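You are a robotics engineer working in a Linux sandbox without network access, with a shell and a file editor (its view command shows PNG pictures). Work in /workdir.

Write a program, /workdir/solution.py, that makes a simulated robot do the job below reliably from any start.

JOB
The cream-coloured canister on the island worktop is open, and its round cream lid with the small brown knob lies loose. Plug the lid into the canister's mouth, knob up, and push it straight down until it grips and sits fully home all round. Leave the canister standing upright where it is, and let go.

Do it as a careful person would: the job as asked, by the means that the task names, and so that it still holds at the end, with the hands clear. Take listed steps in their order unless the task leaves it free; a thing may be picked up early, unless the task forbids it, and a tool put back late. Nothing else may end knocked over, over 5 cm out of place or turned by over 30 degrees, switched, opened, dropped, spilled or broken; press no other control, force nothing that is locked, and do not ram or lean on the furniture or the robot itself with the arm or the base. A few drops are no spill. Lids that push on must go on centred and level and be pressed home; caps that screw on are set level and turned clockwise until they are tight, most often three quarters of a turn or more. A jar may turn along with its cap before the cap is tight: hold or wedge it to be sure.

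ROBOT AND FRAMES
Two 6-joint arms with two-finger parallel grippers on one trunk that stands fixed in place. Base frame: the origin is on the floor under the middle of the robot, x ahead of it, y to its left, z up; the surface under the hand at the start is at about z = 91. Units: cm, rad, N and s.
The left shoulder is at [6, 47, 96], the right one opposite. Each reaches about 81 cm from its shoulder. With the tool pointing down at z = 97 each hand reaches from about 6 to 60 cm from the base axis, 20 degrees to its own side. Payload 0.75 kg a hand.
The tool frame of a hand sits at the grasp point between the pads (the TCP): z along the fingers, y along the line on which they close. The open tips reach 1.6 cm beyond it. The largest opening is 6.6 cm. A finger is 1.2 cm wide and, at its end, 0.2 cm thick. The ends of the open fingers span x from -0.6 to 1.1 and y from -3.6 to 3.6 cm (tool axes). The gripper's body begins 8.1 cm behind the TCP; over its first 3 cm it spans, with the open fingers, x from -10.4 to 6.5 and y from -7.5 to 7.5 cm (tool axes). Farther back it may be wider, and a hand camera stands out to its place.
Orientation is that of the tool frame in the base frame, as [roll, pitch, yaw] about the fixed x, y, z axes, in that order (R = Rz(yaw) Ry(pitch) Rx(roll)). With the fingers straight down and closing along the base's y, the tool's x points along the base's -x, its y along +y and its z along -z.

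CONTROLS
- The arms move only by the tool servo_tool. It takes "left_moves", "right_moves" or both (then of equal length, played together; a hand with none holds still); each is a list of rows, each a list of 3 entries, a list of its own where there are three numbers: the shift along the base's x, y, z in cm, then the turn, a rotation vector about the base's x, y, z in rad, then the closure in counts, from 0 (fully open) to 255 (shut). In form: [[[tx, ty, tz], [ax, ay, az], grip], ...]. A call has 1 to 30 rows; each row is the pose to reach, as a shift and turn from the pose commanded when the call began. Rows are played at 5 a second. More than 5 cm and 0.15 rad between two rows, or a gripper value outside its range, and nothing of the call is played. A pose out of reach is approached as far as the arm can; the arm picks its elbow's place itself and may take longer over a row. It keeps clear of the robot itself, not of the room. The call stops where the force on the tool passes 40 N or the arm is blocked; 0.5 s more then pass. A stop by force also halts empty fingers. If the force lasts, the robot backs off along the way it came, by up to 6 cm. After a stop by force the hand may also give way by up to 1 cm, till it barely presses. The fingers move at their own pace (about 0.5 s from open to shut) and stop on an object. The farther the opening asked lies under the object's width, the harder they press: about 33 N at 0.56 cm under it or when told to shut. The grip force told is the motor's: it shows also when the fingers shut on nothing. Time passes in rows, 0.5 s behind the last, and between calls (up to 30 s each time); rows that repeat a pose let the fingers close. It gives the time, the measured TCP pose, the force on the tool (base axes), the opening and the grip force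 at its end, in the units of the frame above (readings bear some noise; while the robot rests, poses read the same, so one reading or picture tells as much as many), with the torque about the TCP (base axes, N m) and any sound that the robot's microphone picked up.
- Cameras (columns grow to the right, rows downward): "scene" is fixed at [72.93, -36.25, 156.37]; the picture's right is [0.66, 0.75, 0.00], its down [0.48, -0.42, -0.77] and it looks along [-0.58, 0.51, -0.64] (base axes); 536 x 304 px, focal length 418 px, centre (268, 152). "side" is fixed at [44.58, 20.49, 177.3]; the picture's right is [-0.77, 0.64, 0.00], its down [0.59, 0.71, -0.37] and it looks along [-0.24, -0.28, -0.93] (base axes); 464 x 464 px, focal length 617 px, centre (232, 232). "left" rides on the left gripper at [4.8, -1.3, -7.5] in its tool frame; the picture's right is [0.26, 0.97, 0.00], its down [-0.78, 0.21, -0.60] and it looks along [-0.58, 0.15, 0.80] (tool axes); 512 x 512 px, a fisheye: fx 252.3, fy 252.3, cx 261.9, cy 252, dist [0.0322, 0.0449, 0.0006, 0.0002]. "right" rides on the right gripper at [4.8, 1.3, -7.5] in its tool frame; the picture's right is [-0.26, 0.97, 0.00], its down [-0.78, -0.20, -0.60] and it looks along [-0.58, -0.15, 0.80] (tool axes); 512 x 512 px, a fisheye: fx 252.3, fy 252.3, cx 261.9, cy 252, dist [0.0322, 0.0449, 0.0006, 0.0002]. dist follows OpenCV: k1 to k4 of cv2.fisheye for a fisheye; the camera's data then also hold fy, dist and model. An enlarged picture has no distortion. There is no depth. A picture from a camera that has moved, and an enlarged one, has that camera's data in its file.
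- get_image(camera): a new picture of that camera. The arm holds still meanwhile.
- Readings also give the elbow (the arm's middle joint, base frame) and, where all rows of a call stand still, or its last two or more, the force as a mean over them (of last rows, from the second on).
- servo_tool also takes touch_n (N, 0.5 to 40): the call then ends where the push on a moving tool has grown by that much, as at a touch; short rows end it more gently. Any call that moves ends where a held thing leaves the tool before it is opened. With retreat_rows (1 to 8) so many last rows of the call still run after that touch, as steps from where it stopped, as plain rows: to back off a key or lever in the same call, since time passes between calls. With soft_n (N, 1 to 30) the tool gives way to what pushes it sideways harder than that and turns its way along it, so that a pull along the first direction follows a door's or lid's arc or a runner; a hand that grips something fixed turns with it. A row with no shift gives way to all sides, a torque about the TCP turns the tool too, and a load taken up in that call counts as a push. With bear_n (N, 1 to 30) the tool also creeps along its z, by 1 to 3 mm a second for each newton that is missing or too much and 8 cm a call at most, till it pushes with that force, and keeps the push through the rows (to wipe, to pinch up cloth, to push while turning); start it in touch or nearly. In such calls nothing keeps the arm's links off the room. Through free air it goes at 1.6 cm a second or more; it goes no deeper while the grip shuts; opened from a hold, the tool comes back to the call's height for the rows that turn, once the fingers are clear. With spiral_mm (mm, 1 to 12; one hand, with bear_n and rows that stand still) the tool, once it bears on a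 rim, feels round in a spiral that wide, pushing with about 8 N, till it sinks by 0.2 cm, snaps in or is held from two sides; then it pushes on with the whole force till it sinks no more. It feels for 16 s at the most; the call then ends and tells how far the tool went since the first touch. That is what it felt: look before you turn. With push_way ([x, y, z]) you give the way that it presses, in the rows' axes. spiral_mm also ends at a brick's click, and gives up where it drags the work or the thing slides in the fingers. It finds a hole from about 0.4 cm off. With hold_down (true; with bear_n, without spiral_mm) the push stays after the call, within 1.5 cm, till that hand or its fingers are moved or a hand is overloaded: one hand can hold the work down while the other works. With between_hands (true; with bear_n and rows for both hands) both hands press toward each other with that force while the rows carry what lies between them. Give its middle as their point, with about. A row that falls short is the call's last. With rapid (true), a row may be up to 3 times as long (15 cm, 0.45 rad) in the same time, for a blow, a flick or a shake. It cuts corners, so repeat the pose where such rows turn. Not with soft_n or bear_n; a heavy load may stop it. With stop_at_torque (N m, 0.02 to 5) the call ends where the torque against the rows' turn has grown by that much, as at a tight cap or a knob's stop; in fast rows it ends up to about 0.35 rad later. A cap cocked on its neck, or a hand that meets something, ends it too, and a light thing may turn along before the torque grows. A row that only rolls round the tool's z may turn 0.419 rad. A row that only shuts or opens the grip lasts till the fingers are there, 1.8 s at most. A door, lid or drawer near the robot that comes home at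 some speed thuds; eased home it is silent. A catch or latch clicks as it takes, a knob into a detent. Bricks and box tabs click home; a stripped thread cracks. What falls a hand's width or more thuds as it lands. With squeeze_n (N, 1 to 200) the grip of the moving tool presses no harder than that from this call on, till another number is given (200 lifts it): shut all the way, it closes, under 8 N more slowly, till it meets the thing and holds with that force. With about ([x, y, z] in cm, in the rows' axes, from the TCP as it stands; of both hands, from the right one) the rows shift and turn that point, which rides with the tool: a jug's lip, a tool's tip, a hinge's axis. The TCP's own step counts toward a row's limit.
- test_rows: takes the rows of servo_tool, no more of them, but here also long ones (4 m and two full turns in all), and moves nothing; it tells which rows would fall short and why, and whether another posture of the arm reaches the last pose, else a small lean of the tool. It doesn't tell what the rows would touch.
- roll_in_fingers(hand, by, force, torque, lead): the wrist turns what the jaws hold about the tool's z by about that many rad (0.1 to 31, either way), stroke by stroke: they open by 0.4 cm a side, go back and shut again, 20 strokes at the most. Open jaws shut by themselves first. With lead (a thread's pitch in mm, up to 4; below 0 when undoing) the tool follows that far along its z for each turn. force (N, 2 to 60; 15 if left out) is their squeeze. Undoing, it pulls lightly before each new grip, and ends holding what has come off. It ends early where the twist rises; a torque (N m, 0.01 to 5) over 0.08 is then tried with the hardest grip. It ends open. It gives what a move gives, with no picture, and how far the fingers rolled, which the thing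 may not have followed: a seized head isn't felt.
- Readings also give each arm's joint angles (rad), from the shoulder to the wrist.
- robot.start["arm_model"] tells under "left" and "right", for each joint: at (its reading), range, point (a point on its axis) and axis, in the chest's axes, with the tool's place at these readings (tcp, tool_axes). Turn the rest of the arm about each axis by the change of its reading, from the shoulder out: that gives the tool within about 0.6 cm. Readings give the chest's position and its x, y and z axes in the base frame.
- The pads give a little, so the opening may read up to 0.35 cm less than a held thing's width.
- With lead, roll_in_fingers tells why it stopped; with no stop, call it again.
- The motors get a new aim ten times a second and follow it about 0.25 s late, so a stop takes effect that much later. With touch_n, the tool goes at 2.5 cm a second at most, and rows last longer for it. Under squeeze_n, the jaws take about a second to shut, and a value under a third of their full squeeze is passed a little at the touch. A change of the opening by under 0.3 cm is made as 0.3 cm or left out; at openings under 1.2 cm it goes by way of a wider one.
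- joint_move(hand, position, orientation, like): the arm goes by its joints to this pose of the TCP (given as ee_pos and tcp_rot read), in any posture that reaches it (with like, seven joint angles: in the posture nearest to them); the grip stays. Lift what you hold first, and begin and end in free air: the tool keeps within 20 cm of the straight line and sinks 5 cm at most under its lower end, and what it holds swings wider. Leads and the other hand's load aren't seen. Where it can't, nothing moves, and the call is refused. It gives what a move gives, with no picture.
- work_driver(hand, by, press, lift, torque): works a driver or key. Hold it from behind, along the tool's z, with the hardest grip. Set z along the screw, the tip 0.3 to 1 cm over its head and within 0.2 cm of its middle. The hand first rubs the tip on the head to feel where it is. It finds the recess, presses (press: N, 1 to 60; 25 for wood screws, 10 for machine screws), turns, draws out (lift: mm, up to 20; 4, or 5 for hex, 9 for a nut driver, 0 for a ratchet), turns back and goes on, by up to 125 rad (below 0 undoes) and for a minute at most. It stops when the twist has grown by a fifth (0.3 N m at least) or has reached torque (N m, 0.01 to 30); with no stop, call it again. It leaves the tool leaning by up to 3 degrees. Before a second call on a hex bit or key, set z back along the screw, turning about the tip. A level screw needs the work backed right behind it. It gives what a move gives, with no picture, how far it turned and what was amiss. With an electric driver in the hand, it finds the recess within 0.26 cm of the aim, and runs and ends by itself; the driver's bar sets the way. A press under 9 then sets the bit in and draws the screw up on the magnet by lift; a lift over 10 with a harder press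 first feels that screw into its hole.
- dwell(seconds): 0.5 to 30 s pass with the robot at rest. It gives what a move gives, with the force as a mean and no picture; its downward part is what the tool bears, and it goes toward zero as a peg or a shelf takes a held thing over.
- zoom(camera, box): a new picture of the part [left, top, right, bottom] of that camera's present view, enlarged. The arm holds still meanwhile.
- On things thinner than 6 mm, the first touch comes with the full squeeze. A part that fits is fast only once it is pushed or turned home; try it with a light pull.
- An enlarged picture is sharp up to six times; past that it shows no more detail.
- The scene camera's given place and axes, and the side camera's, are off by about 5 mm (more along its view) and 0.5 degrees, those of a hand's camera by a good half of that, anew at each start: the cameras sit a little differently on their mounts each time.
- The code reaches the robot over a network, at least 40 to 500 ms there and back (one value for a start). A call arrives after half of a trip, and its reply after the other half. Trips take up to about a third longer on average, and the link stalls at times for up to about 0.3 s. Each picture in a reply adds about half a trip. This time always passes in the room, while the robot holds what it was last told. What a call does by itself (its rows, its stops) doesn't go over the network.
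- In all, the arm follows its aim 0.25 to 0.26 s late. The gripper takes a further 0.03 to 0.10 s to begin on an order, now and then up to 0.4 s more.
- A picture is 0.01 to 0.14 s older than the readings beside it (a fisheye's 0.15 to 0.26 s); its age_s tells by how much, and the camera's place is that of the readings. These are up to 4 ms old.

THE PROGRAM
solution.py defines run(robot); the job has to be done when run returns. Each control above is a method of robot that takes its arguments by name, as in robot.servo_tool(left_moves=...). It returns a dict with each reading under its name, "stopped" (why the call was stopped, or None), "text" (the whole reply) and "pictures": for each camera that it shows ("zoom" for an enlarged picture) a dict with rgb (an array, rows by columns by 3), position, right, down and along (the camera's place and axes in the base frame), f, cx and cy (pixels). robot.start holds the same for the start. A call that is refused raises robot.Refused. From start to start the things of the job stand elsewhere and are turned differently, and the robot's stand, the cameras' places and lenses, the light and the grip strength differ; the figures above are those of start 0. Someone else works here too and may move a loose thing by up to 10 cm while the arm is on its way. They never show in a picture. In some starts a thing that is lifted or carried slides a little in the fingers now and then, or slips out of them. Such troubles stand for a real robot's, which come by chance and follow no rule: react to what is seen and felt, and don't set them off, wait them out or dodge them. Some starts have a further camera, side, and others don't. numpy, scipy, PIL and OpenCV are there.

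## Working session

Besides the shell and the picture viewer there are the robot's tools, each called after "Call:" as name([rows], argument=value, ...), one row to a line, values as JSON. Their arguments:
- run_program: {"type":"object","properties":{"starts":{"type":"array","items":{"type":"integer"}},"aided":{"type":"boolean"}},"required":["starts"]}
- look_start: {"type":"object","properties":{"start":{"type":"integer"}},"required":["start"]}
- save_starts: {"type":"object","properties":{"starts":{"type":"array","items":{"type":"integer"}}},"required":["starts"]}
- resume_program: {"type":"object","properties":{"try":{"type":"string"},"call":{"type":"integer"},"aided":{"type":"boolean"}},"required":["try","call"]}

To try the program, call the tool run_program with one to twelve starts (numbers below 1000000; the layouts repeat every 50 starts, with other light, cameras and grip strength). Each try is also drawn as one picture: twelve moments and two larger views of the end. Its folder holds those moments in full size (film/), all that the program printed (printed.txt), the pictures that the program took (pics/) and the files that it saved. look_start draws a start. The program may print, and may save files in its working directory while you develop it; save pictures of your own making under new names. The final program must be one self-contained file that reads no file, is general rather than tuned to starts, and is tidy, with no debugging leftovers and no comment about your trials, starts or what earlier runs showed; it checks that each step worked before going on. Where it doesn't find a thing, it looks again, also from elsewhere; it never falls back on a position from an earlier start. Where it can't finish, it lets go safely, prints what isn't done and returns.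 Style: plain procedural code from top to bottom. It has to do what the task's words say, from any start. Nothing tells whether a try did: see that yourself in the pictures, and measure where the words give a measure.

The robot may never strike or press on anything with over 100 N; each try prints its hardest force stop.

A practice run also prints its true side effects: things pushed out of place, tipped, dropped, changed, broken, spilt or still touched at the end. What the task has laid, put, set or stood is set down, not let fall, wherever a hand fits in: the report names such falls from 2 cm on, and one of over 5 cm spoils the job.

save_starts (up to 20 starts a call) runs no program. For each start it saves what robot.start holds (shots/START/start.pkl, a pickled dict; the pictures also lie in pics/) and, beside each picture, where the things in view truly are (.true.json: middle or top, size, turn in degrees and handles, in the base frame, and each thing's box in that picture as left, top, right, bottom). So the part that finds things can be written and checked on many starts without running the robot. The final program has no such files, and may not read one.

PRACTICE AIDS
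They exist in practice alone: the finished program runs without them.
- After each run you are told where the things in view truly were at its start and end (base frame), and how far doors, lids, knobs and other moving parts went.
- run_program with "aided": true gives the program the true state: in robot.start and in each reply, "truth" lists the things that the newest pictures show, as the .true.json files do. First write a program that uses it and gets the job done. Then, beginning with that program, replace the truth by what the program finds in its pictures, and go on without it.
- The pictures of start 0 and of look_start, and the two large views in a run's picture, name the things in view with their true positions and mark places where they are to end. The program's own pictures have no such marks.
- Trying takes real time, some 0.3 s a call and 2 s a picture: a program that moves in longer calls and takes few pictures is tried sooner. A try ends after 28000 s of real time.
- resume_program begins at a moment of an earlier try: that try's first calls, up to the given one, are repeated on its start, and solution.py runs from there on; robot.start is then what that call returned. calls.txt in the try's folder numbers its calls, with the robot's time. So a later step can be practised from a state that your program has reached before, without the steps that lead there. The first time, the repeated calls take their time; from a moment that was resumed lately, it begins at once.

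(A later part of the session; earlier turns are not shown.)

```bash
cd /workdir; cat src/b_fit.py
```

```text
# ---------------------------------------------------------------- pictures

def make_view(camera, picture):
    """A picture with its edges and its camera's pose."""
    image = cv2.GaussianBlur(picture["rgb"].astype(np.float32), (0, 0), 0.7)
    detail = cv2.GaussianBlur(image, (0, 0), 0.8) - cv2.GaussianBlur(image, (0, 0), 2.5)
    detail = detail @ np.float32([0.3, 0.3, 0.4])
    slope = np.dstack(np.gradient(detail)[::-1])
    size = np.linalg.norm(slope, axis=2, keepdims=True)
    well_lit = (image.min(axis=2) < 250) & (image.max(axis=2) > 60)
    grain = max(float(np.percentile(size[well_lit], 30)) if well_lit.any() else 0.0, 0.06)
    axes = np.column_stack([picture["right"], picture["down"], picture["along"]])
    view = placed(picture["position"], axes, HAND_CAMERA_SLOP if camera in OTHER else FIXED_CAMERA_SLOP)
    view.update(camera=camera, lens=picture, image=image, grain=grain, slope=slope)
    return view


def placed(place, axes, slop):
    """A pose to be fitted, with the pose first believed and how far that may be off."""
    place = np.array(place, dtype=float)
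    return {"place": place, "axes": axes, "believed": (place, axes), "slop": np.array(slop, dtype=float)}


def project(view, points):
    lens = view["lens"]
    x, y, z = np.moveaxis((points - view["place"]) @ view["axes"], -1, 0)
    if "dist" in lens:
        radius = np.hypot(x, y) + 1e-9
        angle = np.arctan2(radius, z)
        scale = angle * np.polyval(np.r_[lens["dist"][::-1], 1.0], angle ** 2) / radius
    else:
        scale = 1.0 / np.maximum(z, 1e-3)
    return np.stack([lens["cx"] + lens["f"] * x * scale, lens["cy"] + lens.get("fy", lens["f"]) * y * scale], -1)


def in_picture(view, pixels, margin):
    height, width = view["image"].shape[:2]
    inside = (pixels >= margin).all(-1) & (pixels <= np.array([width, height]) - 1 - margin).all(-1)
    if "dist" in view["lens"]:
        inside &= np.linalg.norm(pixels - [view["lens"]["cx"], view["lens"]["cy"]], axis=-1) < 1.15 * view["lens"]["f"]
    return inside


def sample(image, pixels):
    grid = pixels.reshape(len(pixels), -1, 2).astype(np.float32)
    values = cv2.remap(image, grid, None, cv2.INTER_LINEAR, borderMode=cv2.BORDER_REPLICATE)
    return values.reshape(pixels.shape[:-1] + image.shape[2:])


def circle(count):
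    angles = np.arange(count) * 2 * np.pi / count
    return np.column_stack([np.cos(angles), np.sin(angles), np.zeros(count)])


# ---------------------------------------------------------------- outlines of the things

def flattened(view, body, points):
    """The points as a distortion-free camera that looks straight at the body would see them."""
    ahead = unit(body["place"] - view["place"])
    right = unit(np.cross(view["axes"][:, 1], ahead))
    local = (points - view["place"]) @ np.column_stack([right, np.cross(ahead, right), ahead])
    return (1000.0 * local[:, :2] / np.maximum(local[:, 2:], 0.5)).astype(np.float32)


def silhouette(view, body, profile, count):
    """Evenly spaced points round the outline of a convex, turned shape."""
    shape = profile[:, :1, None] * circle(120) + profile[:, 1:, None] * UP
    points = body["place"] + shape.reshape(-1, 3) @ body["axes"].T
    flat = flattened(view, body, points)
    loop = cv2.convexHull(flat, returnPoints=False)[:, 0]
    loop = np.r_[loop, loop[0]]
    length = np.r_[0.0, np.cumsum(np.linalg.norm(np.diff(flat[loop], axis=0), axis=1))]
    steps = np.linspace(0.0, length[-1], count, endpoint=False)
    return np.column_stack([np.interp(steps, length, coordinate) for coordinate in points[loop].T])


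def covered(view, body, loop, points, margin):
    """Which of the points lie within the loop, or closer to it than the margin, in this view."""
    margin = margin * 1000.0 / np.linalg.norm(body["place"] - view["place"])
    polygon = flattened(view, body, loop)
    return np.array([cv2.pointPolygonTest(polygon, point, True) > -margin
                     for point in flattened(view, body, points).tolist()])


def contours(view, bodies):
    """Name, body, points, pixels and outward normals of each outline that the view should show."""
    loops = []
    if "lid" in bodies:
        lid = bodies["lid"]
        knob, cap = silhouette(view, lid, KNOB_PROFILE, 30), silhouette(view, lid, LID_PROFILE, 110)
        head = silhouette(view, lid, np.r_[KNOB_PROFILE, LID_PROFILE[-1:]], 30)
        loops.append(("knob", "lid", knob, (knob - lid["place"]) @ lid["axes"][:, 2] > KNOB_PROFILE[1, 1] - 0.01))
        loops.append(("lid", "lid", cap, ~covered(view, lid, head, cap, 0.1)))
    if "can" in bodies:
        can = bodies["can"]
        mouth = silhouette(view, can, np.array([[MOUTH_RADIUS, 0.0]]), 100)
        wall = silhouette(view, can, np.array([[CAN_RADIUS, 0.0], [CAN_RADIUS, TABLE_Z - RIM_Z]]), 90)
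        depth = (can["place"] - wall) @ can["axes"][:, 2]
        for name, loop, shown in (("mouth", mouth, np.full(100, True)), ("wall", wall, depth > 0.5)):
            if "lid" in bodies:
                shown = shown & ~covered(view, lid, cap, loop, 0.12)
            loops.append((name, "can", loop, shown))
    if "hand" in bodies:
        for name, side in zip(FINGERS, (-1, 1)):
            corners = bodies["hand"]["place"] + (FINGER_CORNERS * [1, side, 1]) @ bodies["hand"]["axes"].T
            steps = np.arange(-0.5, 47) / 16 % 3
            loop = np.column_stack([np.interp(steps, np.arange(4), coordinate) for coordinate in corners.T])
            loops.append((name, "hand", loop, np.abs(steps % 1 - 0.5) < 0.38))
    found = []
    for name, body, loop, shown in loops:
        pixels = project(view, loop)
        tangents = unit(np.roll(pixels, -1, axis=0) - np.roll(pixels, 1, axis=0))
        normals = tangents[:, ::-1] * [1, -1]
        normals = normals * np.sign(np.sum(normals * (pixels - pixels.mean(axis=0))))
        shown = shown & in_picture(view, pixels, 4)
        if shown.sum() >= 4:
            found.append((name, body, loop[shown], pixels[shown], normals[shown]))
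    return found


# ---------------------------------------------------------------- fitting the outlines to the pictures

def best_shift(view, pixels, normals, reach, dark_inside):
    """The shift, in pixels, that lays an outline best on the picture's edges."""
    floor = 3.0 if dark_inside else 5.0 * view["grain"]
    slope = view["slope"] / np.hypot(np.linalg.norm(view["slope"], axis=2, keepdims=True), floor)
    slope = np.pad(slope, [(reach, reach), (reach, reach), (0, 0)])
    votes = np.zeros((2 * reach + 1, 2 * reach + 1))
    for (column, row), normal in zip(np.rint(pixels).astype(int), normals):
        window = slope[row:row + 2 * reach + 1, column:column + 2 * reach + 1]
        across, along = window @ normal, window @ (normal[::-1] * [1, -1])
        votes += (np.maximum(across, 0.0) if dark_inside else across) ** 4 - 0.5 * along ** 4
    rows, columns = np.mgrid[-reach:reach + 1, -reach:reach + 1]
    votes = cv2.GaussianBlur(votes, (0, 0), 2.0) * (1.0 - 0.15 * (rows ** 2 + columns ** 2) / reach ** 2)
    best = np.unravel_index(votes.argmax(), votes.shape)
    return np.array([columns[best], rows[best]])


def nearest_edges(view, name, pixels, normals, spread):
    """How far along each normal the likeliest edge lies, and how clear it is, from 0 to 1."""
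    reach = int(2.5 * spread) + 5
    offsets = np.arange(-reach, reach + 1.0)
    tangents = normals[:, ::-1] * [1, -1]
    grid = (pixels[:, None, None] + offsets[:, None, None] * normals[:, None, None]
            + np.linspace(-2, 2, 4)[:, None] * tangents[:, None, None])
    colours = sample(view["image"], grid).mean(axis=2)
    slopes = np.gradient(colours, axis=1)
    size = np.linalg.norm(slopes, axis=2)
    before, here, after = size[:, 2:-4], size[:, 3:-3], size[:, 4:-2]
    sharp = np.minimum(here, np.linalg.norm(slopes[:, 3:-3] - 0.5 * (slopes[:, :-6] + slopes[:, 6:]), axis=2))
    clear = (here >= before) & (here > after)
    inner, outer = colours[:, :-6], colours[:, 6:]
    floor = 14.0 * view["grain"]
    if name == "mouth" or name in FINGERS:
        floor = 10.0
        clear &= slopes[:, 3:-3].sum(axis=2) > 0
    elif name == "knob":
        clear &= brownness(inner) > brownness(outer) + 0.02
    else:
        clear &= inner.sum(axis=2) > 0.5 * np.median(colours[:, :reach].sum(axis=2))
    clarity = clear * sharp ** 2 / (sharp ** 2 + floor ** 2)
    places = offsets[3:-3] + np.clip(0.5 * (before - after) / (before - 2 * here + after - 1e-6), -0.5, 0.5)
    best = (clarity * np.exp(-0.5 * (places / spread) ** 2)).argmax(axis=1)
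    return places[np.arange(len(best)), best], clarity[np.arange(len(best)), best]


def brownness(colours):
    return (colours[..., 0] - colours[..., 2]) / (colours.sum(axis=-1) + 15.0)


def adjust(views, bodies, sightings):
    """Moves cameras and bodies toward the edges seen; gives the covariance of all their poses."""
    poses = list(bodies.values()) + views
    slop = np.concatenate([pose["slop"] for pose in poses]) + 1e-5
    drift = np.concatenate([np.r_[pose["place"] - pose["believed"][0], turn_between(pose["believed"][1], pose["axes"])]
                            for pose in poses])
    matrix, vector = np.diag(slop ** -2.0), -drift / slop ** 2
    for index, body, points, normals, offsets, weights in sightings:
        view = views[index]
        rates = np.column_stack([np.sum((project(view, points + step) - project(view, points - step)) * normals, axis=1)
                                 for step in 0.01 * np.eye(3)]) / 0.02
        rows = np.zeros((len(points), len(poses), 6))
        rows[:, list(bodies).index(body)] = np.c_[rates, np.cross(points - bodies[body]["place"], rates)]
        rows[:, len(bodies) + index] = -np.c_[rates, np.cross(points - view["place"], rates)]
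        rows = rows.reshape(len(points), -1)
        matrix += rows.T @ (rows * weights[:, None])
        vector += rows.T @ (offsets * weights)
    covariance = np.linalg.inv(matrix)
    for pose, step in zip(poses, (covariance @ vector).reshape(-1, 6)):
        pose["place"], pose["axes"] = pose["place"] + step[:3], turn(step[3:]) @ pose["axes"]
    return covariance


def search(views, bodies, body, distance):
    """Brings a body onto its image where that lies up to this distance from where it is believed."""
    sightings = []
    for index, view in enumerate(views):
        parts = [part for part in contours(view, bodies) if part[1] == body and part[0] != "wall"]
        if parts:
            points, pixels, normals = (np.concatenate([part[k] for part in parts]) for k in (2, 3, 4))
            scale = view["lens"]["f"] / np.linalg.norm(bodies[body]["place"] - view["place"])
            shift = best_shift(view, pixels, normals, int(distance * scale) + 2, body != "lid")
            sightings.append((index, body, points, normals, normals @ shift, np.full(len(points), 0.005)))
    adjust(views, bodies, sightings)


def fit(views, bodies, spreads=SPREADS):
    """Fits all poses to the edges. Gives their covariance and, by view, the share of each outline seen."""
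    for spread in spreads:
        sightings, seen = [], [dict.fromkeys(("knob", "lid", "mouth", "wall") + FINGERS, 0.0) for _ in views]
        for index, view in enumerate(views):
            for name, body, points, pixels, normals in contours(view, bodies):
                offsets, clarity = nearest_edges(view, name, pixels, normals, spread)
                weights = clarity / (1.0 + (offsets / spread) ** 2) ** 2
                weights = weights * min(1.0, 2.0 * weights.mean()) ** 2
                seen[index][name] = np.sum(clarity * (np.abs(offsets) < 1.2)) / max(len(points), 15)
                sightings.append((index, body, points, normals, offsets, weights / spread ** 2))
        covariance = adjust(views, bodies, sightings)
    return covariance, seen


def fit_lid(views, others, knob, axes, slop, distance):
    """The lid near this pose, with the other bodies; tries more starting poses till the outline fits."""
    ray, still, reach = unit(knob - views[0]["place"]), np.zeros(3), max(distance, 1.5)
    starts = [(still, still, 0.0)] * (distance == 0.0) + [(depth * ray, still, reach) for depth in (0.0, -1.5, 1.5)]
    starts += [(distance * way, still, reach) for way in circle(6) if distance > 2.0]
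    starts += [(still, 2.0 * slop[3] * way, reach) for way in circle(6) if slop[3] > 0.03]
    best = -1.0, None
    for shift, lean, reach in starts:
        cameras = [dict(view) for view in views]
        bodies = {name: dict(body) for name, body in others.items()}
        bodies["lid"] = placed(knob, axes, slop)
        bodies["lid"].update(place=knob + shift, axes=turn(lean) @ axes)
        if reach:
            search(cameras, bodies, "lid", reach)
        covariance, seen = fit(cameras, bodies, SPREADS if reach else SPREADS[3:])
        shares = sorted(0.8 * share["lid"] + 0.2 * share["knob"] for share in seen)
        quality = np.mean(shares[-2:]) if len(others) else shares[-1]
        if quality > best[0]:
            best = quality, (bodies, covariance, seen)
        if quality > 0.62:
            break
    return best[1]


def fit_fingers(view, place, axes):
    """The share of the open fingers' outline that the hand's camera shows, and where their grasp point lies."""
    best = 0.0, place
    for depth in (0.0, -0.5, 0.5, -1.0, 1.0):
        cameras, bodies = [dict(view, slop=np.zeros(6))], {"hand": placed(place, axes, [0.5] * 3 + [0.005] * 3)}
        bodies["hand"]["place"] = place + depth * view["axes"][:, 2]
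        search(cameras, bodies, "hand", 0.9)
        seen = fit(cameras, bodies, SPREADS[2:])[1][0]
        share = np.sqrt(seen[FINGERS[0]] * seen[FINGERS[1]])
        if share > max(best[0], 0.5):
            best = share, bodies["hand"]["place"]
        if share > 0.85:
            break
    return best
```

```bash
cd /workdir; cat src/b_find.py src/c_arm.py
```

```text
# ---------------------------------------------------------------- finding the things on maps seen from above

def map_of(view, height):
    """The colours that the view shows on a level plane, and where it shows that plane at all."""
    pixels = project(view, np.dstack([MAP, np.full(MAP.shape[:2], height)]))
    return sample(view["image"], pixels), in_picture(view, pixels, 0)


def ring(values, radius, count=24):
    """For each cell of a map, the values on a circle round it."""
    steps = np.rint(radius * circle(count)[:, :2] / CELL).astype(int)
    return np.stack([np.roll(values, -step, axis=(0, 1)) for step in steps])


def peaks(score, least, height):
    rows, columns = np.nonzero((score == ndimage.maximum_filter(score, int(6.0 / CELL))) & (score > least))
    return [(score[cell], np.r_[MAP[cell], height]) for cell in zip(rows, columns)]


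def mouth_guesses(view):
    """Dark discs of the mouth's size at the height of the rim, each with a score."""
    colours, shown = map_of(view, RIM_Z)
    light = np.where(shown, np.log(colours.mean(axis=2) + 12.0), np.nan)
    contrast = np.nan_to_num(np.clip(ring(light, MOUTH_RADIUS + 0.7) - ring(light, MOUTH_RADIUS - 0.7), -0.8, 0.8))
    return peaks(ndimage.gaussian_filter(contrast.mean(axis=0), 0.8), 0.25, RIM_Z)


def knob_guesses(view, height):
    """Brown spots of the knob's size on a lighter, plain ground, each with a score."""
    colours, shown = map_of(view, height)
    brown, light = brownness(colours), colours.mean(axis=2)
    around = np.concatenate([ring(brown, radius, 12) for radius in (2.0, 3.0, 4.0)])
    ground = np.median(around, axis=0)
    core = ring(brown, 0.45, 6).min(axis=0) - ground
    score = np.minimum(core, 0.32 - core).clip(0.0, 0.12) - 2.0 * np.abs(around - ground).mean(axis=0)
    return peaks(score * shown * (np.median(ring(light, 3.0, 12), axis=0) > 1.1 * light), 0.03, height)


def bare_worktop(view, things):
    """Which cells of the map the view shows as the plain, light surface that the things stand on."""
    colours, shown = map_of(view, TABLE_Z)
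    light = np.log(cv2.GaussianBlur(colours, (0, 0), 1.0) + 12.0)
    plain = shown & (np.hypot(*np.gradient(light, axis=(0, 1))).max(axis=2) < 0.018)
    plain &= colours.mean(axis=2) > 0.55 * np.percentile(colours[shown], 85)
    patches, count = ndimage.label(ndimage.distance_transform_edt(plain) * CELL > 2.5)
    beside = np.any([np.linalg.norm(MAP - thing[:2], axis=2) < 12.0 for thing in things], axis=0)
    votes = np.bincount(patches[beside & (patches > 0)], minlength=count + 1)
    if votes.max() * CELL ** 2 < 10.0:
        return np.zeros_like(plain)
    return ndimage.distance_transform_edt(patches != votes.argmax()) * CELL < 2.5


def free_spots(views, knob, can):
    """Places for the knob at which the lid would lie on bare worktop, well clear of the canister."""
    from_lid, from_can = np.linalg.norm(MAP - knob[:2], axis=2), np.linalg.norm(MAP - can[:2], axis=2)
    bare = np.any([bare_worktop(view, (knob, can)) for view in views], axis=0)
    bare = ndimage.binary_closing(bare | (from_lid < LID_RADIUS + 3.0) | (from_can < CAN_RADIUS + 3.0), iterations=4)
    roomy = ndimage.distance_transform_edt(bare) * CELL > LID_RADIUS + 1.5
    roomy &= (from_can > 13.0) & (from_lid < 30.0) & (MAP[:, :, 0] > knob[0] - 9.5)
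    return [np.r_[spot, TABLE_Z + KNOB_HEIGHT] for spot in MAP[::6, ::6][roomy[::6, ::6]]]


# ---------------------------------------------------------------- arm geometry

def tool_pose(state, hand):
    reading = state["reading"]
    return (np.array(reading[hand + "_ee_pos"]),
            Rotation.from_euler("xyz", reading[hand + "_tcp_rot"]).as_matrix())


def shoulder(state, hand):
    return np.array(state["model"][hand]["point"][1]) + state["chest"]


def bearing(state, hand, point):
    """Direction and distance of a point from the shoulder, seen from above."""
    dx, dy = point[:2] - shoulder(state, hand)[:2]
    return np.arctan2(dy, dx), np.hypot(dx, dy)


def tool_axes(heading, tilt):
    """Fingers leaning from straight down toward the heading, and closing level."""
    along = np.array([np.sin(tilt) * np.cos(heading), np.sin(tilt) * np.sin(heading), -np.cos(tilt)])
    across = np.array([-np.sin(heading), np.cos(heading), 0.0])
    return np.column_stack([np.cross(across, along), across, along])


def forward(state, hand, angles):
    """Tool place, tool axes and Jacobian at these joint angles."""
    model = state["model"][hand]
    axes, shift, lines = np.eye(3), state["chest"].copy(), []
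    for joint, angle in zip(JOINTS, angles):
        axis, point = unit(np.array(model["axis"][joint])), np.array(model["point"][joint])
        lines.append((axes @ axis, axes @ point + shift))
        step = turn(axis * (angle - model["at"][joint]))
        shift = shift + axes @ (point - step @ point)
        axes = axes @ step
    place = axes @ model["tcp"] + shift
    jacobian = np.array([np.r_[np.cross(axis, place - point), axis] for axis, point in lines]).T
    return place, axes @ np.array(model["tool_axes"]).T, jacobian


def inverse(state, hand, place, axes):
    """Joint angles for a tool pose near the present one."""
    angles = np.array(state["reading"][hand + "_joint angles"])[JOINTS]
    weight = np.array([1, 1, 1, 20, 20, 20])
    for _ in range(20):
        at, at_axes, jacobian = forward(state, hand, angles)
        jacobian = jacobian * weight[:, None]
        error = np.r_[place - at, turn_between(at_axes, axes)] * weight
        step = np.linalg.solve(jacobian.T @ jacobian + 0.05 * np.eye(6), jacobian.T @ error)
        angles = angles + step / max(1.0, np.abs(step).max() / 0.3)
        if np.abs(step).max() < 2e-5:
            break
    return angles


def swept(state, hand, start, goal, fractions):
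    """Places and axes on the way between two poses, going round the shoulder."""
    (angle0, radius0), (angle1, radius1) = bearing(state, hand, start[0]), bearing(state, hand, goal[0])
    angle = angle0 + fractions * (angle1 - angle0)
    radius = radius0 + fractions * (radius1 - radius0)
    x, y, _ = shoulder(state, hand)
    places = np.column_stack([x + radius * np.cos(angle), y + radius * np.sin(angle),
                              start[0][2] + fractions * (goal[0][2] - start[0][2])])
    local0, local1 = turn(-angle0 * UP) @ start[1], turn(-angle1 * UP) @ goal[1]
    return places, turn(np.outer(angle, UP)) @ turn(np.outer(fractions, turn_between(local0, local1))) @ local0


def hand_length(state, hand):
    model = state["model"][hand]
    return np.linalg.norm(np.array(model["tcp"]) - model["point"][5])


def to_wrist(state, hand, pose):
    return pose[0] - hand_length(state, hand) * pose[1][:, 2] - shoulder(state, hand)


def span(state, hand, pose):
    """How far the wrist is from the shoulder."""
    return np.linalg.norm(to_wrist(state, hand, pose))


def wrist_bend(state, hand, pose):
    """The least angle between forearm and fingers from this pose upward; near zero the arm can't hold a line."""
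    x, y, z = to_wrist(state, hand, pose)
    slope = np.arccos(min(1.0, span(state, hand, pose) / ARM_LENGTH)) - np.arctan2(z, np.hypot(x, y))
    downward, sideways, _ = pose[1][:, 2] @ tool_axes(np.arctan2(y, x), np.pi / 2 - slope)
    return np.hypot(max(downward, 0.0), sideways) if downward > -0.2 else 0.0


def within_reach(state, hand, pose, limit):
    """The pose, drawn toward the shoulder at the same height till the span is within the limit."""
    place, axes = pose
    inward = unit((shoulder(state, hand) - place) * [1, 1, 0])
    for _ in range(80):
        if span(state, hand, (place, axes)) <= limit:
            break
        place = place + 0.5 * inward
    return place, axes


def above(state, hand, pose):
    """The pose at travelling height from which the hand comes down to this one."""
    return within_reach(state, hand, (np.r_[pose[0][:2], max(TRAVEL_Z, pose[0][2])], pose[1]), MAX_SPAN - 1.5)


def holding_pose(knob, axes):
    return knob - axes @ KNOB_IN_TOOL, axes


def standoff(pose, distance):
    return pose[0] - distance * pose[1][:, 2] + 0.25 * distance * UP, pose[1]


def pose_over(state, hand, point, tilt, height=TRAVEL_Z):
    """The pose over a point with the fingers leaning away from the shoulder."""
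    return np.r_[point[:2], height], tool_axes(bearing(state, hand, point)[0], tilt)


# ---------------------------------------------------------------- planning

def hand_outline():
    """Points on the open gripper and the wrist, in tool axes."""
    slices = [(1.6, -0.6, 0.6, 3.6), (-1.5, -1.5, 1.5, 4.8), (-5.0, -2.5, 2.5, 6.5), (-8.1, -10.4, 6.5, 7.5),
              (-11.1, -10.4, 6.5, 7.5), (-15.0, -4.5, 4.5, 4.5), (-20.0, -4.5, 4.5, 4.5)]
    return np.array([[x, y, z] for z, low, high, half in slices
                     for x in np.linspace(low, high, 4) for y in np.linspace(-half, half, 5)])


HAND_OUTLINE = hand_outline()


def clearance(state, hand, start, goal, can):
    """Least distance of the gripper, the forearm and a held lid from the canister on this way."""
    places, axes = swept(state, hand, start, goal, np.linspace(0, 1, 7))
    wrists = places - hand_length(state, hand) * axes[:, :, 2]
    inward = unit((shoulder(state, hand) - wrists) * [1, 1, 0])
    forearm = np.concatenate([wrists + k * (inward - 0.15 * UP) for k in range(0, 31, 5)])
    gripper = (places[:, None] + HAND_OUTLINE @ axes.transpose(0, 2, 1)).reshape(-1, 3)
    skirt = places + axes @ KNOB_IN_TOOL - KNOB_HEIGHT * UP

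    def distance(points, radius):
        beside = np.linalg.norm(points[:, :2] - can[:2], axis=1) - CAN_RADIUS - radius
        return np.maximum(beside, points[:, 2] - RIM_Z).min()

    return min(distance(gripper, 0.0), distance(forearm, 0.0) - 3.5, distance(skirt, LID_RADIUS))


def posture_cost(state, hand, pose):
    length, bend = span(state, hand, pose), wrist_bend(state, hand, pose)
    if length > MAX_SPAN or bend < MIN_BEND:
        return np.inf
    return 0.4 * max(0.0, length - 54.0) + 8.0 * max(0.0, 0.4 - bend)


def closeness_cost(distance):
    return np.inf if distance < 0.8 else 1.3 * max(0.0, 4.0 - distance)


def tilt_cost(tilt):
    return 20.0 * (tilt - BEST_TILT) ** 2


def placing_cost(state, hand, can, tilt):
    return max(posture_cost(state, hand, pose_over(state, hand, can, tilt, height)) for height in (HOME_Z, TRAVEL_Z))


def best_grip(state, hand, knob, can, tilts, to_place):
    """Cost and pose of the easiest grip on the knob; to_place, it must also reach over the canister."""
    best = np.inf, None
    for tilt in tilts:
        least = tilt_cost(tilt) + (placing_cost(state, hand, can, tilt) if to_place else 0.0)
        for swing in SWINGS if least < best[0] else []:
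            pose = holding_pose(knob, tool_axes(bearing(state, hand, knob)[0] + swing, tilt))
            failures = sum(way @ pose[1][:, 2] > np.cos(0.15) for way in state["failed_grips"])
            cost = least + 1.5 * abs(swing) + posture_cost(state, hand, pose) + failures
            if cost < best[0] and knob[2] < RIM_Z:
                cost += closeness_cost(min(clearance(state, hand, pose, above(state, hand, pose), can),
                                           clearance(state, hand, pose, standoff(pose, 6.0), can)))
            if cost < best[0]:
                best = cost, pose
    return best


def tilt_of(pose):
    return np.arccos(-pose[1][2, 2])


def plan(state, knob, can, spots):
    """The hand, its grip and where it sets the lid down for the other hand (None: on the canister)."""
    best = np.inf, None
    for hand in OTHER:
        cost, grip = best_grip(state, hand, knob, can, TILTS, True)
        if cost < best[0]:
            best = cost, (hand, grip, None)
    placer = min(OTHER, key=lambda hand: bearing(state, hand, can)[1])
    for giver in OTHER:
        grips = [best_grip(state, giver, knob, can, [tilt], False) for tilt in TILTS]
        least = RELAY_COST + min(cost for cost, _ in grips)
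        for spot in spots if least < best[0] else []:
            onward = 0.05 * np.linalg.norm(spot - knob) + best_grip(state, placer, spot, can, TILTS, True)[0]
            for tilt, (cost, grip) in zip(TILTS, grips):
                cost += RELAY_COST + onward
                if cost >= best[0]:
                    continue
                laying_cost, laying = best_grip(state, giver, spot, can, [tilt], False)
                cost += laying_cost - tilt_cost(tilt)
                if cost < best[0] and knob[2] < RIM_Z:
                    cost += closeness_cost(clearance(state, giver, grip, laying, can))
                if cost < best[0]:
                    best = cost, (giver, grip, laying)
    if best[1] is None:
        raise Setback("there is no clear way to bring the lid to the canister")
    return best[1]


# ---------------------------------------------------------------- moving

def joint_angles(state, hand):
    return inverse(state, hand, *tool_pose(state, hand))


def note_reply(state, reply):
    """Keeps the readings, and tells from the last sound whether the lid's seal has snapped in or popped out."""
    state["reading"] = reply
    heard = str(reply.get("heard"))
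    if "snap" in heard or "pop" in heard:
        state["seated"] = heard.rfind("snap") > heard.rfind("pop")
    return reply


def play_rows(state, hand, shifts, turns):
    rows = [[shift.tolist(), rotation.tolist(), state["grip"][hand]] for shift, rotation in zip(shifts, turns)]
    reply = note_reply(state, state["robot"].servo_tool(**{hand + "_moves": rows}))
    if reply["stopped"]:
        state["aim"][hand] = joint_angles(state, hand)
        raise Setback(f"a move was stopped: {reply['stopped']}")


def travel(state, hand, goal, stride=2.4):
    """A smooth move that ends within a centimetre or so of the goal."""
    start = tool_pose(state, hand)
    places, axes = swept(state, hand, start, goal, np.linspace(0, 1, 11))
    distance = 10 * np.linalg.norm(np.diff(places, axis=0), axis=1).max()
    angle = 10 * max(np.linalg.norm(turn_between(*pair)) for pair in zip(axes, axes[1:]))
    count = int(np.ceil(max(distance / stride, angle / 0.06, 2)))
    time = np.arange(1, count + 1) / count
    places, axes = swept(state, hand, start, goal, time - 0.5 * np.sin(2 * np.pi * time) / (2 * np.pi))
    origin = start
    for part in np.array_split(np.arange(count), (count + 29) // 30):
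        play_rows(state, hand, places[part] - origin[0], Rotation.from_matrix(axes[part] @ origin[1].T).as_rotvec())
        origin = places[part[-1]], axes[part[-1]]
    places, axes = swept(state, hand, start, goal, np.array([max(0.0, 1.0 - 6.0 / (distance + 1e-6)), 1.0]))
    last_stretch = inverse(state, hand, places[1], axes[1]) - inverse(state, hand, places[0], axes[0])
    state["aim"][hand] = joint_angles(state, hand) + last_stretch


def nudge(state, hand, goal):
    """A short move that also takes up the dead band of each joint that has to turn back, and learns its width."""
    angles, play = joint_angles(state, hand), state["play"][hand]
    place, axes, jacobian = forward(state, hand, angles)
    lag = np.clip(state["aim"][hand] - angles, -play, play)
    wanted = inverse(state, hand, *goal) - angles
    effect = np.abs(wanted) * np.maximum(np.linalg.norm(jacobian[:3], axis=0), 5.0)
    wanted[effect < np.where(wanted * lag < 0, 0.02 + 3.0 * play, 0.02)] = 0.0
    way = np.sign(wanted)
    order = wanted + np.abs(way) * (way * play - lag)
    new_place, new_axes, _ = forward(state, hand, angles + order)
    shift, rotation = new_place - place, turn_between(axes, new_axes)
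    count = int(np.clip(np.ceil(max(np.linalg.norm(shift) / 0.8, np.linalg.norm(rotation) / 0.04)), 1, 30))
    fractions = np.arange(1, count + 1) / count
    play_rows(state, hand, np.outer(fractions, shift), np.outer(fractions, rotation))
    moved = joint_angles(state, hand) - angles
    overshoot = np.clip((moved - wanted) * way, -0.01, 0.02) * (way * lag < 0)
    state["play"][hand] = play = np.clip(play - 0.25 * overshoot, 0.4 * JOINT_PLAY, 1.6 * JOINT_PLAY)
    state["aim"][hand] = angles + np.where(np.abs(moved) > 0.004, moved + np.sign(moved) * play, lag + order)


def settle(state, hand, goal, tolerance, tries=6):
    """Nudges till the readings are at the goal, to the tolerance sideways and twice that in height."""
    for _ in range(tries):
        place, axes = tool_pose(state, hand)
        error = goal[0] - place
        if (np.hypot(*error[:2]) < tolerance and abs(error[2]) < 2 * tolerance
                and np.linalg.norm(turn_between(axes, goal[1])) < 0.02):
            break
        nudge(state, hand, goal)


def set_grip(state, hand, grip):
    state["grip"][hand] = grip
    play_rows(state, hand, np.zeros((3, 3)), np.zeros((3, 3)))


def rest(state):
    """Lets the arms come to rest, so that pictures and readings agree."""
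    note_reply(state, state["robot"].dwell(seconds=0.5))


def holds_knob(state, hand):
    return state["grip"][hand] == SHUT and 1.4 < state["reading"][hand + "_gripper_width"] < 2.5


def rise(state, hand):
    """Up to travelling height, unless the hand is there already."""
    pose = tool_pose(state, hand)
    if pose[0][2] < TRAVEL_Z - 1.5:
        travel(state, hand, above(state, hand, pose))
        settle(state, hand, above(state, hand, pose), 0.7, 2)
    if tool_pose(state, hand)[0][2] < TRAVEL_Z - 2.0:
        raise Setback("the hand did not rise clear of the canister")


def own_side(state, hand):
    return np.array([0.0, np.sign(shoulder(state, hand)[1]), 0.0])


def park(state, hand):
    """Out of the other arm's way, high and on its own side; a held lid stays level and over the worktop."""
    rise(state, hand)
    pose, side = tool_pose(state, hand), own_side(state, hand)
    if pose[0] @ side < 34.0:
        if holds_knob(state, hand):
            travel(state, hand, pose_over(state, hand, [pose[0][0], 0.0, 0.0] + 36.0 * side, tilt_of(pose)))
        else:
            travel(state, hand, pose_over(state, hand, [32.0, 0.0, 0.0] + 42.0 * side, 0.45, TRAVEL_Z + 5.0), 3.0)


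def park_both(state):
    """Parks the hands; one that holds the lid goes last."""
    for hand in sorted(OTHER, key=lambda hand: holds_knob(state, hand)):
        park(state, hand)


def lookout_pose(state, hand, point):
    """A pose from which the hand's camera looks down at the point, past the fingertips."""
    heading = bearing(state, hand, point)[0]
    axes = tool_axes(heading, np.radians(55))
    place = np.r_[point[:2] - 18.0 * np.array([np.cos(heading), np.sin(heading)]), RIM_Z + 15.0]
    return within_reach(state, hand, (place, axes), MAX_SPAN - 2.0)
```

```bash
cd /workdir; cat src/d_job.py
```

```text
# ---------------------------------------------------------------- looking

def look(state, camera):
    return make_view(camera, state["robot"].get_image(camera=camera)["pictures"][camera])


def look_with(state, cameras):
    return [look(state, camera) for camera in cameras]


def enlarged(state, camera, box):
    view = make_view(camera, state["robot"].zoom(camera=camera, box=box)["pictures"]["zoom"])
    view["box"] = box
    return view


def close_ups(state, views, centre, radius):
    """Enlarged views of a ball, from those of the cameras that have its middle in their picture."""
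    enlargements = []
    for view in views:
        if in_picture(view, project(view, centre), 0):
            ball = centre + radius * np.concatenate([np.roll(circle(12), k, axis=1) for k in range(3)])
            pixels = np.clip(project(view, ball), 0, view["image"].shape[1::-1])
            box = np.r_[pixels.min(axis=0), pixels.max(axis=0)].astype(int).tolist()
            enlargements.append(enlarged(state, view["camera"], box))
    return enlargements


def best_guesses(guesses, count):
    places = []
    for _, place in sorted(guesses, key=lambda guess: -guess[0]):
        if all(np.linalg.norm(place - other) > 3.0 for other in places):
            places.append(place)
    return places[:count]


def spot_lid(state, views):
    """The lid, on the worktop or on the canister, or None where these views don't show it."""
    for height, leeway, lean in ((TABLE_Z + KNOB_HEIGHT, 0.1, 0.02), (HOME_Z + 0.7, 0.8, 0.08)):
        for guess in best_guesses([guess for view in views for guess in knob_guesses(view, height)], 2):
            zooms = close_ups(state, views, guess - 2.0 * UP, 8.5)
            if zooms:
                bodies, _, seen = fit_lid(zooms, {}, guess, np.eye(3), [2, 2, leeway, lean, lean, 0], 2.0)
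                shown = any(share["lid"] > 0.4 and share["lid"] + share["knob"] > 0.85 for share in seen)
                if shown and abs(bodies["lid"]["place"][2] - height) < 2.5 * leeway:
                    return bodies["lid"]
    return None


def fit_canister(zooms, place, lid=None):
    """The canister near this place, or None where the views don't show it."""
    bodies = {"can": placed(place, np.eye(3), [2, 2, 0, 0, 0, 0])}
    if lid is not None:
        bodies["lid"] = dict(lid)
    search(zooms, bodies, "can" if lid is None else "lid", 3.0)
    for view, share in zip(zooms, fit(zooms, bodies)[1]):
        top = share["mouth" if lid is None else "lid"]
        view["shows_can"] = top > 0.35 and share["wall"] > 0.1 and top + share["wall"] > 0.9
    return bodies["can"] if any(view["shows_can"] for view in zooms) else None


def spot_canister(state, views):
    """The open canister, or None where these views don't show it."""
    for guess in best_guesses([guess for view in views for guess in mouth_guesses(view)], 4):
        zooms = close_ups(state, views, guess - 3.0 * UP, 10.0)
        can = fit_canister(zooms, guess) if zooms else None
        if can is not None:
            return can
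    return None


def find(state, spot, name):
    """Looks for a thing; where it is hidden, moves the arms aside, then free hands' cameras over the worktop."""
    free = [hand for hand in OTHER if not holds_knob(state, hand)]
    for stage in range(4):
        if stage == 1:
            park_both(state)
        for hand in free if stage > 1 else []:
            ahead = [50.0, 0.0, RIM_Z] + (28.0 if stage == 2 else 8.0) * own_side(state, hand)
            travel(state, hand, lookout_pose(state, hand, ahead), stride=3.0)
        rest(state)
        for cameras in [state["fixed"]] + [[hand] for hand in free if stage]:
            thing = spot(state, look_with(state, cameras))
            if thing is not None:
                return thing
    state["vain_searches"] += 1
    raise Setback(f"the {name} is not to be seen")


def check_unmoved(state, spot, thing, name):
    now = spot(state, look_with(state, state["fixed"]))
    if now is not None and np.linalg.norm((now["place"] - thing["place"])[:2]) > 2.5:
        raise Setback(f"the {name} has been moved")


def note_fingertips(state, hand, view):
    """Learns from the open fingers' outline where the grasp point truly is, as seen from the hand's camera."""
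    if state["fingertips"][hand][0] < 0.85:
        share, grasp_point = fit_fingers(view, *tool_pose(state, hand))
        if share > state["fingertips"][hand][0]:
            state["fingertips"][hand] = share, (grasp_point - view["place"]) @ view["axes"]


def sight_lid(state, hand, lid, distance):
    """The lid as the hand's camera sees it, and the shift that would bring its knob between the pads."""
    rest(state)
    view = dict(look(state, hand), slop=np.zeros(6))
    note_fingertips(state, hand, view)
    slop = [1.5, 1.5, 1.5, 0.06, 0.06, 0]
    bodies, _, seen = fit_lid([view], {}, lid["place"], lid["axes"], slop, distance)
    if seen[0]["lid"] + 0.25 * seen[0]["knob"] < 0.45:
        raise Setback("the hand's camera does not show the lid")
    if np.linalg.norm(bodies["lid"]["place"] - lid["place"]) > 1.0 + 1.1 * distance:
        raise Setback("the lid has been moved")
    pads = view["place"] + view["axes"] @ state["fingertips"][hand][1] + tool_pose(state, hand)[1] @ KNOB_IN_TOOL
    return bodies["lid"], bodies["lid"]["place"] - pads


def fit_on_canister(lid, can):
    """Height of the skirt over the rim, its distance from the canister's axis, and the lid's lean."""
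    offset = lid["place"] - KNOB_HEIGHT * lid["axes"][:, 2] - can["place"]
    return offset[2], np.hypot(*offset[:2]), np.arccos(np.clip(lid["axes"][2, 2], -1, 1))


def watch(state, views, can, knob, axes, distance):
    """The lid and the canister, measured in new pictures from the cameras that were set on the canister."""
    rest(state)
    views = [dict(enlarged(state, view["camera"], view["box"]),
                  **placed(view["place"], view["axes"], [0.08, 0.08, 0.08, 0.003, 0.003, 0.003])) for view in views]
    others = {"can": placed(can["place"], np.eye(3), [0.4, 0.4, 0, 0, 0, 0])}
    bodies, _, seen = fit_lid(views, others, knob, axes, [1, 1, 1, 0.1, 0.1, 0], distance)
    can_shares = [max(share["mouth"], share["wall"]) for share in seen]
    if max(share["lid"] for share in seen) < 0.35 or np.mean(can_shares) < 0.35:
        raise Setback("the lid and the canister are not where they should be")
    return bodies["lid"], bodies["can"]


def set_cameras_on(state, hand, can, lid=None):
    """Brings the free hand's camera near; gives the canister and the views that show it, with their true poses."""
    observer = OTHER[hand]
    rise(state, observer)
    travel(state, observer, lookout_pose(state, observer, can["place"]), stride=3.0)
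    rest(state)
    zooms = close_ups(state, look_with(state, [observer] + state["fixed"]), can["place"] + 1.5 * UP, 10.5)
    for shift in 2.0 * np.r_[[np.zeros(3), UP, -UP], circle(6)]:
        views = [dict(view, place=view["place"] + (view["camera"] == observer) * view["axes"] @ shift)
                 for view in zooms]
        found = fit_canister(views, can["place"], lid)
        if all(view["shows_can"] for view in views if view["camera"] == observer):
            break
    if found is None:
        raise Setback("the canister is not where it was")
    return [view for view in views if view["shows_can"]], found


# ---------------------------------------------------------------- taking the lid and putting it down

def approach(state, hand, grip, lid, can):
    """To a hand's breadth from the knob, coming down only if the things have stayed where they were."""
    park(state, OTHER[hand])
    rise(state, hand)
    near = standoff(grip, 6.0)
    travel(state, hand, above(state, hand, near), stride=3.0)
    if lid["place"][2] < RIM_Z:
        check_unmoved(state, spot_lid, lid, "lid")
        check_unmoved(state, spot_canister, can, "canister")
    travel(state, hand, near)


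def grasp(state, hand, axes, lid):
    """Steers the open fingers round the knob by the hand's camera, and shuts them."""
    lid, shift = sight_lid(state, hand, lid, 3.0)
    for distance in (3.0, 1.0):
        settle(state, hand, standoff((tool_pose(state, hand)[0] + shift, axes), distance), 0.15, 3)
        lid, shift = sight_lid(state, hand, lid, 0.0)
    for _ in range(8):
        if np.linalg.norm(shift) > 3.5:
            raise Setback("the lid has been moved")
        settle(state, hand, (tool_pose(state, hand)[0] + shift, axes), 0.08, 2)
        lid, shift = sight_lid(state, hand, lid, 0.0)
        if np.hypot(*shift[:2]) < 0.2 and abs(shift[2]) < 0.15:
            break
    if np.linalg.norm(shift) > 0.35:
        raise Setback("the fingers did not get round the knob")
    state.update(taken_at=tool_pose(state, hand), seated=False, attempts=0)
    set_grip(state, hand, SHUT)
    if not holds_knob(state, hand):
        raise Setback("the fingers did not close on the knob")


def room_near(state, lid_place, can):
    cameras = state["fixed"] + [hand for hand in OTHER if not holds_knob(state, hand)]
    return free_spots(look_with(state, cameras), lid_place, can["place"])


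def fetch(state, lid, can):
    """Takes the lid by its knob. Gives the hand, and the pose at which it must lay the lid down, if any."""
    hand, grip, laying = plan(state, lid["place"], can["place"], room_near(state, lid["place"], can))
    approach(state, hand, grip, lid, can)
    state["failed_grips"].append(grip[1][:, 2])
    grasp(state, hand, grip[1], lid)
    state["failed_grips"].pop()
    return hand, laying


def let_go(state, hand):
    """Opens a little and lifts the fingertips first, so that they can't drag the lid along."""
    set_grip(state, hand, AJAR)
    place, axes = tool_pose(state, hand)
    for _ in range(6):
        nudge(state, hand, (place + UP, axes))
        if tool_pose(state, hand)[0][2] > place[2] + 0.6:
            break
    set_grip(state, hand, OPEN)
    travel(state, hand, standoff(tool_pose(state, hand), 7.0))


def lay_down(state, hand, goal):
    """Carries the lid to this pose, lowers it till the worktop takes it, and lets go."""
    (x, y, height), axes = goal
    if state["taken_at"][0][2] < RIM_Z:
        height = state["taken_at"][0][2]
    start = tool_pose(state, hand)
    if start[0][2] > height + 4.0:
        rise(state, hand)
        travel(state, hand, above(state, hand, goal))
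    else:
        settle(state, hand, (np.r_[start[0][:2], height + 2.5], start[1]), 0.4, 2)
    travel(state, hand, (np.array([x, y, height + 2.5]), axes), stride=1.6)
    settle(state, hand, (np.array([x, y, height + 1.2]), axes), 0.3, 3)
    stalls = 0
    for _ in range(14):
        before = tool_pose(state, hand)[0][2]
        nudge(state, hand, (np.array([x, y, before - 0.35]), axes))
        stalls = stalls + 1 if before - tool_pose(state, hand)[0][2] < 0.12 else 0
        if stalls == 3:
            break
    let_go(state, hand)


def put_aside(state, hand):
    """Lays the lid on the nearest bare piece of worktop that the hand can reach well."""
    can = find(state, spot_canister, "canister")
    near, tilt = state["taken_at"][0], tilt_of(state["taken_at"])
    best = np.inf, None
    for spot in room_near(state, near, can):
        cost, pose = best_grip(state, hand, spot, can["place"], [tilt], False)
        best = min(best, (cost + 0.1 * np.linalg.norm(spot - near), pose), key=lambda option: option[0])
    if best[1] is None:
        raise Setback("there is no room to lay the lid down")
    park(state, OTHER[hand])
    lay_down(state, hand, best[1])


# ---------------------------------------------------------------- putting the lid on

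def carry_over(state, hand, can):
    """Waits beside the canister while the cameras are set on it, then holds the lid over its mouth."""
    tilt = tilt_of(state["taken_at"])
    beside = pose_over(state, hand, can["place"] + 13.0 * own_side(state, hand), tilt)
    travel(state, hand, beside)
    views, can = set_cameras_on(state, hand, can)
    settle(state, hand, beside, 0.6, 2)
    travel(state, hand, holding_pose(*pose_over(state, hand, can["place"], tilt)), stride=1.5)
    return views, can


def centred_pose(state, hand, lid, can, gap, level):
    """The tool's pose with the skirt over the mouth at this gap, and with the lid levelled if asked."""
    place, axes = tool_pose(state, hand)
    skirt = lid["place"] - KNOB_HEIGHT * lid["axes"][:, 2]
    rotation = turn(np.cross(lid["axes"][:, 2], UP) * level)
    return can["place"] + gap * UP + rotation @ (place - skirt), rotation @ axes


def lower_onto_rim(state, hand, views, can):
    """Centres, levels and lowers the lid, a look before each step, till its skirt is round the rim."""
    place, axes = tool_pose(state, hand)
    lid, can = watch(state, views, can, place + axes @ KNOB_IN_TOOL, np.eye(3), 2.5)
    stalls = 0
    for _ in range(45):
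        gap, offset, lean = fit_on_canister(lid, can)
        place, axes = tool_pose(state, hand)
        if not holds_knob(state, hand) or lean > 0.35:
            raise Setback("the lid has slipped in the fingers")
        if gap < -0.55 and offset < 0.4:
            return can
        if gap < 0.3 and (stalls >= 4 or offset > 0.3 or lean > 0.09):
            stalls = 0
            settle(state, hand, (place + 1.8 * UP, axes), 0.3, 3)
        elif gap < 0.3:
            nudge(state, hand, centred_pose(state, hand, lid, can, gap - 0.4, False))
            stalls += tool_pose(state, hand)[0][2] > place[2] - 0.15
        elif lean > 0.035 or offset > 0.1 + 0.25 * max(0.0, gap - 0.9):
            safe = 0.6 + LID_RADIUS * lean + 0.5 * offset
            settle(state, hand, centred_pose(state, hand, lid, can, max(min(gap, 3.0), safe), lean > 0.02), 0.06, 3)
        else:
            lower = 0.55 * gap if gap > 1.1 else gap - 0.5
            nudge(state, hand, centred_pose(state, hand, lid, can, lower, gap > 1.5 and lean > 0.02))
        new_place, new_axes = tool_pose(state, hand)
        rotation = new_axes @ axes.T
        lid, can = watch(state, views, can, new_place + rotation @ (lid["place"] - place), rotation @ lid["axes"], 0.0)
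    raise Setback("the lid did not go over the rim")


def press_home(state, hand):
    """Pushes straight down till the lid snaps home, or with full force, and lets go while still pushing lightly."""
    start, pushed, done = tool_pose(state, hand)[0], 0.0, False
    state["pressing"] = True
    while not done:
        done = state["seated"]
        drift = np.clip((start - tool_pose(state, hand)[0]) * [1, 1, 0], -0.15, 0.15)
        play_rows(state, hand, [drift - 0.5 * UP], np.zeros((1, 3)))
        pushed += 0.5
        if pushed > 7.0 or np.linalg.norm(state["reading"][hand + "_ft_force"]) > 35.0:
            state["seated"], done = state["seated"] or pushed > 4.0, True
    spring = pushed - (start - tool_pose(state, hand)[0])[2]
    if spring > 2.5:
        play_rows(state, hand, np.outer(np.linspace(0.25, 1.0, 4), (spring - 2.0) * UP), np.zeros((4, 3)))
    state["aim"][hand] = joint_angles(state, hand)
    let_go(state, hand)
    state["pressing"] = False


def is_home(state, lid, can):
    gap, offset, lean = fit_on_canister(lid, can)
    return state["seated"] and gap < 0.35 - SEAT_DEPTH and offset < 0.4 and lean < 0.05


# ---------------------------------------------------------------- the job

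def free_the_hands(state):
    """Lets go unless a lid hangs loose in the fingers, and lifts both hands. Gives the hand with the lid, if any."""
    rest(state)
    for hand in OTHER:
        if state["grip"][hand] != OPEN and (state["pressing"] or state["seated"] or not holds_knob(state, hand)):
            let_go(state, hand)
        rise(state, hand)
    state["pressing"] = False
    return next((hand for hand in OTHER if holds_knob(state, hand)), None)


def inspect_lid_on_canister(state, lid):
    """Measures a lid that lies on the canister from close by."""
    hand = min(OTHER, key=lambda hand: bearing(state, hand, lid["place"])[1])
    park(state, hand)
    views, can = set_cameras_on(state, hand, placed(np.r_[lid["place"][:2], RIM_Z], np.eye(3), []), lid)
    return watch(state, views, can, lid["place"], lid["axes"], 2.0)


def work(state):
    """One round, from a fresh look at how things stand. Tells whether the lid is home at its end."""
    hand = free_the_hands(state)
    if hand is None:
        lid, entered = find(state, spot_lid, "lid"), False
        if lid["place"][2] < RIM_Z:
            can = find(state, spot_canister, "canister")
        else:
            lid, can = inspect_lid_on_canister(state, lid)
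            if is_home(state, lid, can):
                return True
            gap, offset, lean = fit_on_canister(lid, can)
            entered = gap < -0.3 and offset < 0.4 and lean < 0.09
        hand, laying = fetch(state, lid, can)
        if entered:
            press_home(state, hand)
            return False
        if laying is not None:
            check_unmoved(state, spot_canister, can, "canister")
            lay_down(state, hand, laying)
            park(state, hand)
            return False
        rise(state, hand)
    can = find(state, spot_canister, "canister")
    state["attempts"] += 1
    reach = span(state, hand, pose_over(state, hand, can["place"], tilt_of(state["taken_at"])))
    if state["attempts"] > 2 or reach > MAX_SPAN + 0.7:
        put_aside(state, hand)
        return False
    views, can = carry_over(state, hand, can)
    can = lower_onto_rim(state, hand, views, can)
    press_home(state, hand)
    return is_home(state, *watch(state, views, can, np.r_[can["place"][:2], HOME_Z], np.eye(3), 0.0))


def put_back(state, hand):
    lay_down(state, hand, state["taken_at"])


def give_up(state):
    """Puts a held lid down, if need be where it was taken, and draws the hands back."""
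    for put_down in (put_aside, put_back):
        try:
            hand = free_the_hands(state)
            if hand is not None:
                put_down(state, hand)
            park_both(state)
            return
        except (Setback, state["robot"].Refused) as reason:
            print(f"While letting go: {reason}.")


def run(robot):
    state = {"robot": robot, "reading": robot.start, "model": robot.start["arm_model"],
             "chest": np.array(robot.start["chest position"]),
             "fixed": [camera for camera in robot.start["pictures"] if camera not in OTHER],
             "grip": dict.fromkeys(OTHER, OPEN), "play": dict.fromkeys(OTHER, JOINT_PLAY), "aim": {},
             "fingertips": dict.fromkeys(OTHER, (-1.0, None)),
             "taken_at": None, "failed_grips": [], "attempts": 0, "vain_searches": 0,
             "pressing": False, "seated": False}
    for hand in OTHER:
        state["aim"][hand] = joint_angles(state, hand)
        note_fingertips(state, hand, make_view(hand, robot.start["pictures"][hand]))
    for _ in range(ROUNDS):
        try:
            if work(state):
                park_both(state)
                print("The lid is home on the canister.")
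                return
        except (Setback, robot.Refused) as reason:
            print(f"Setback: {reason}.")
        if state["vain_searches"] == VAIN_SEARCHES:
            break
    give_up(state)
    print("Not done: the lid is not seen to be home on the canister.")
```

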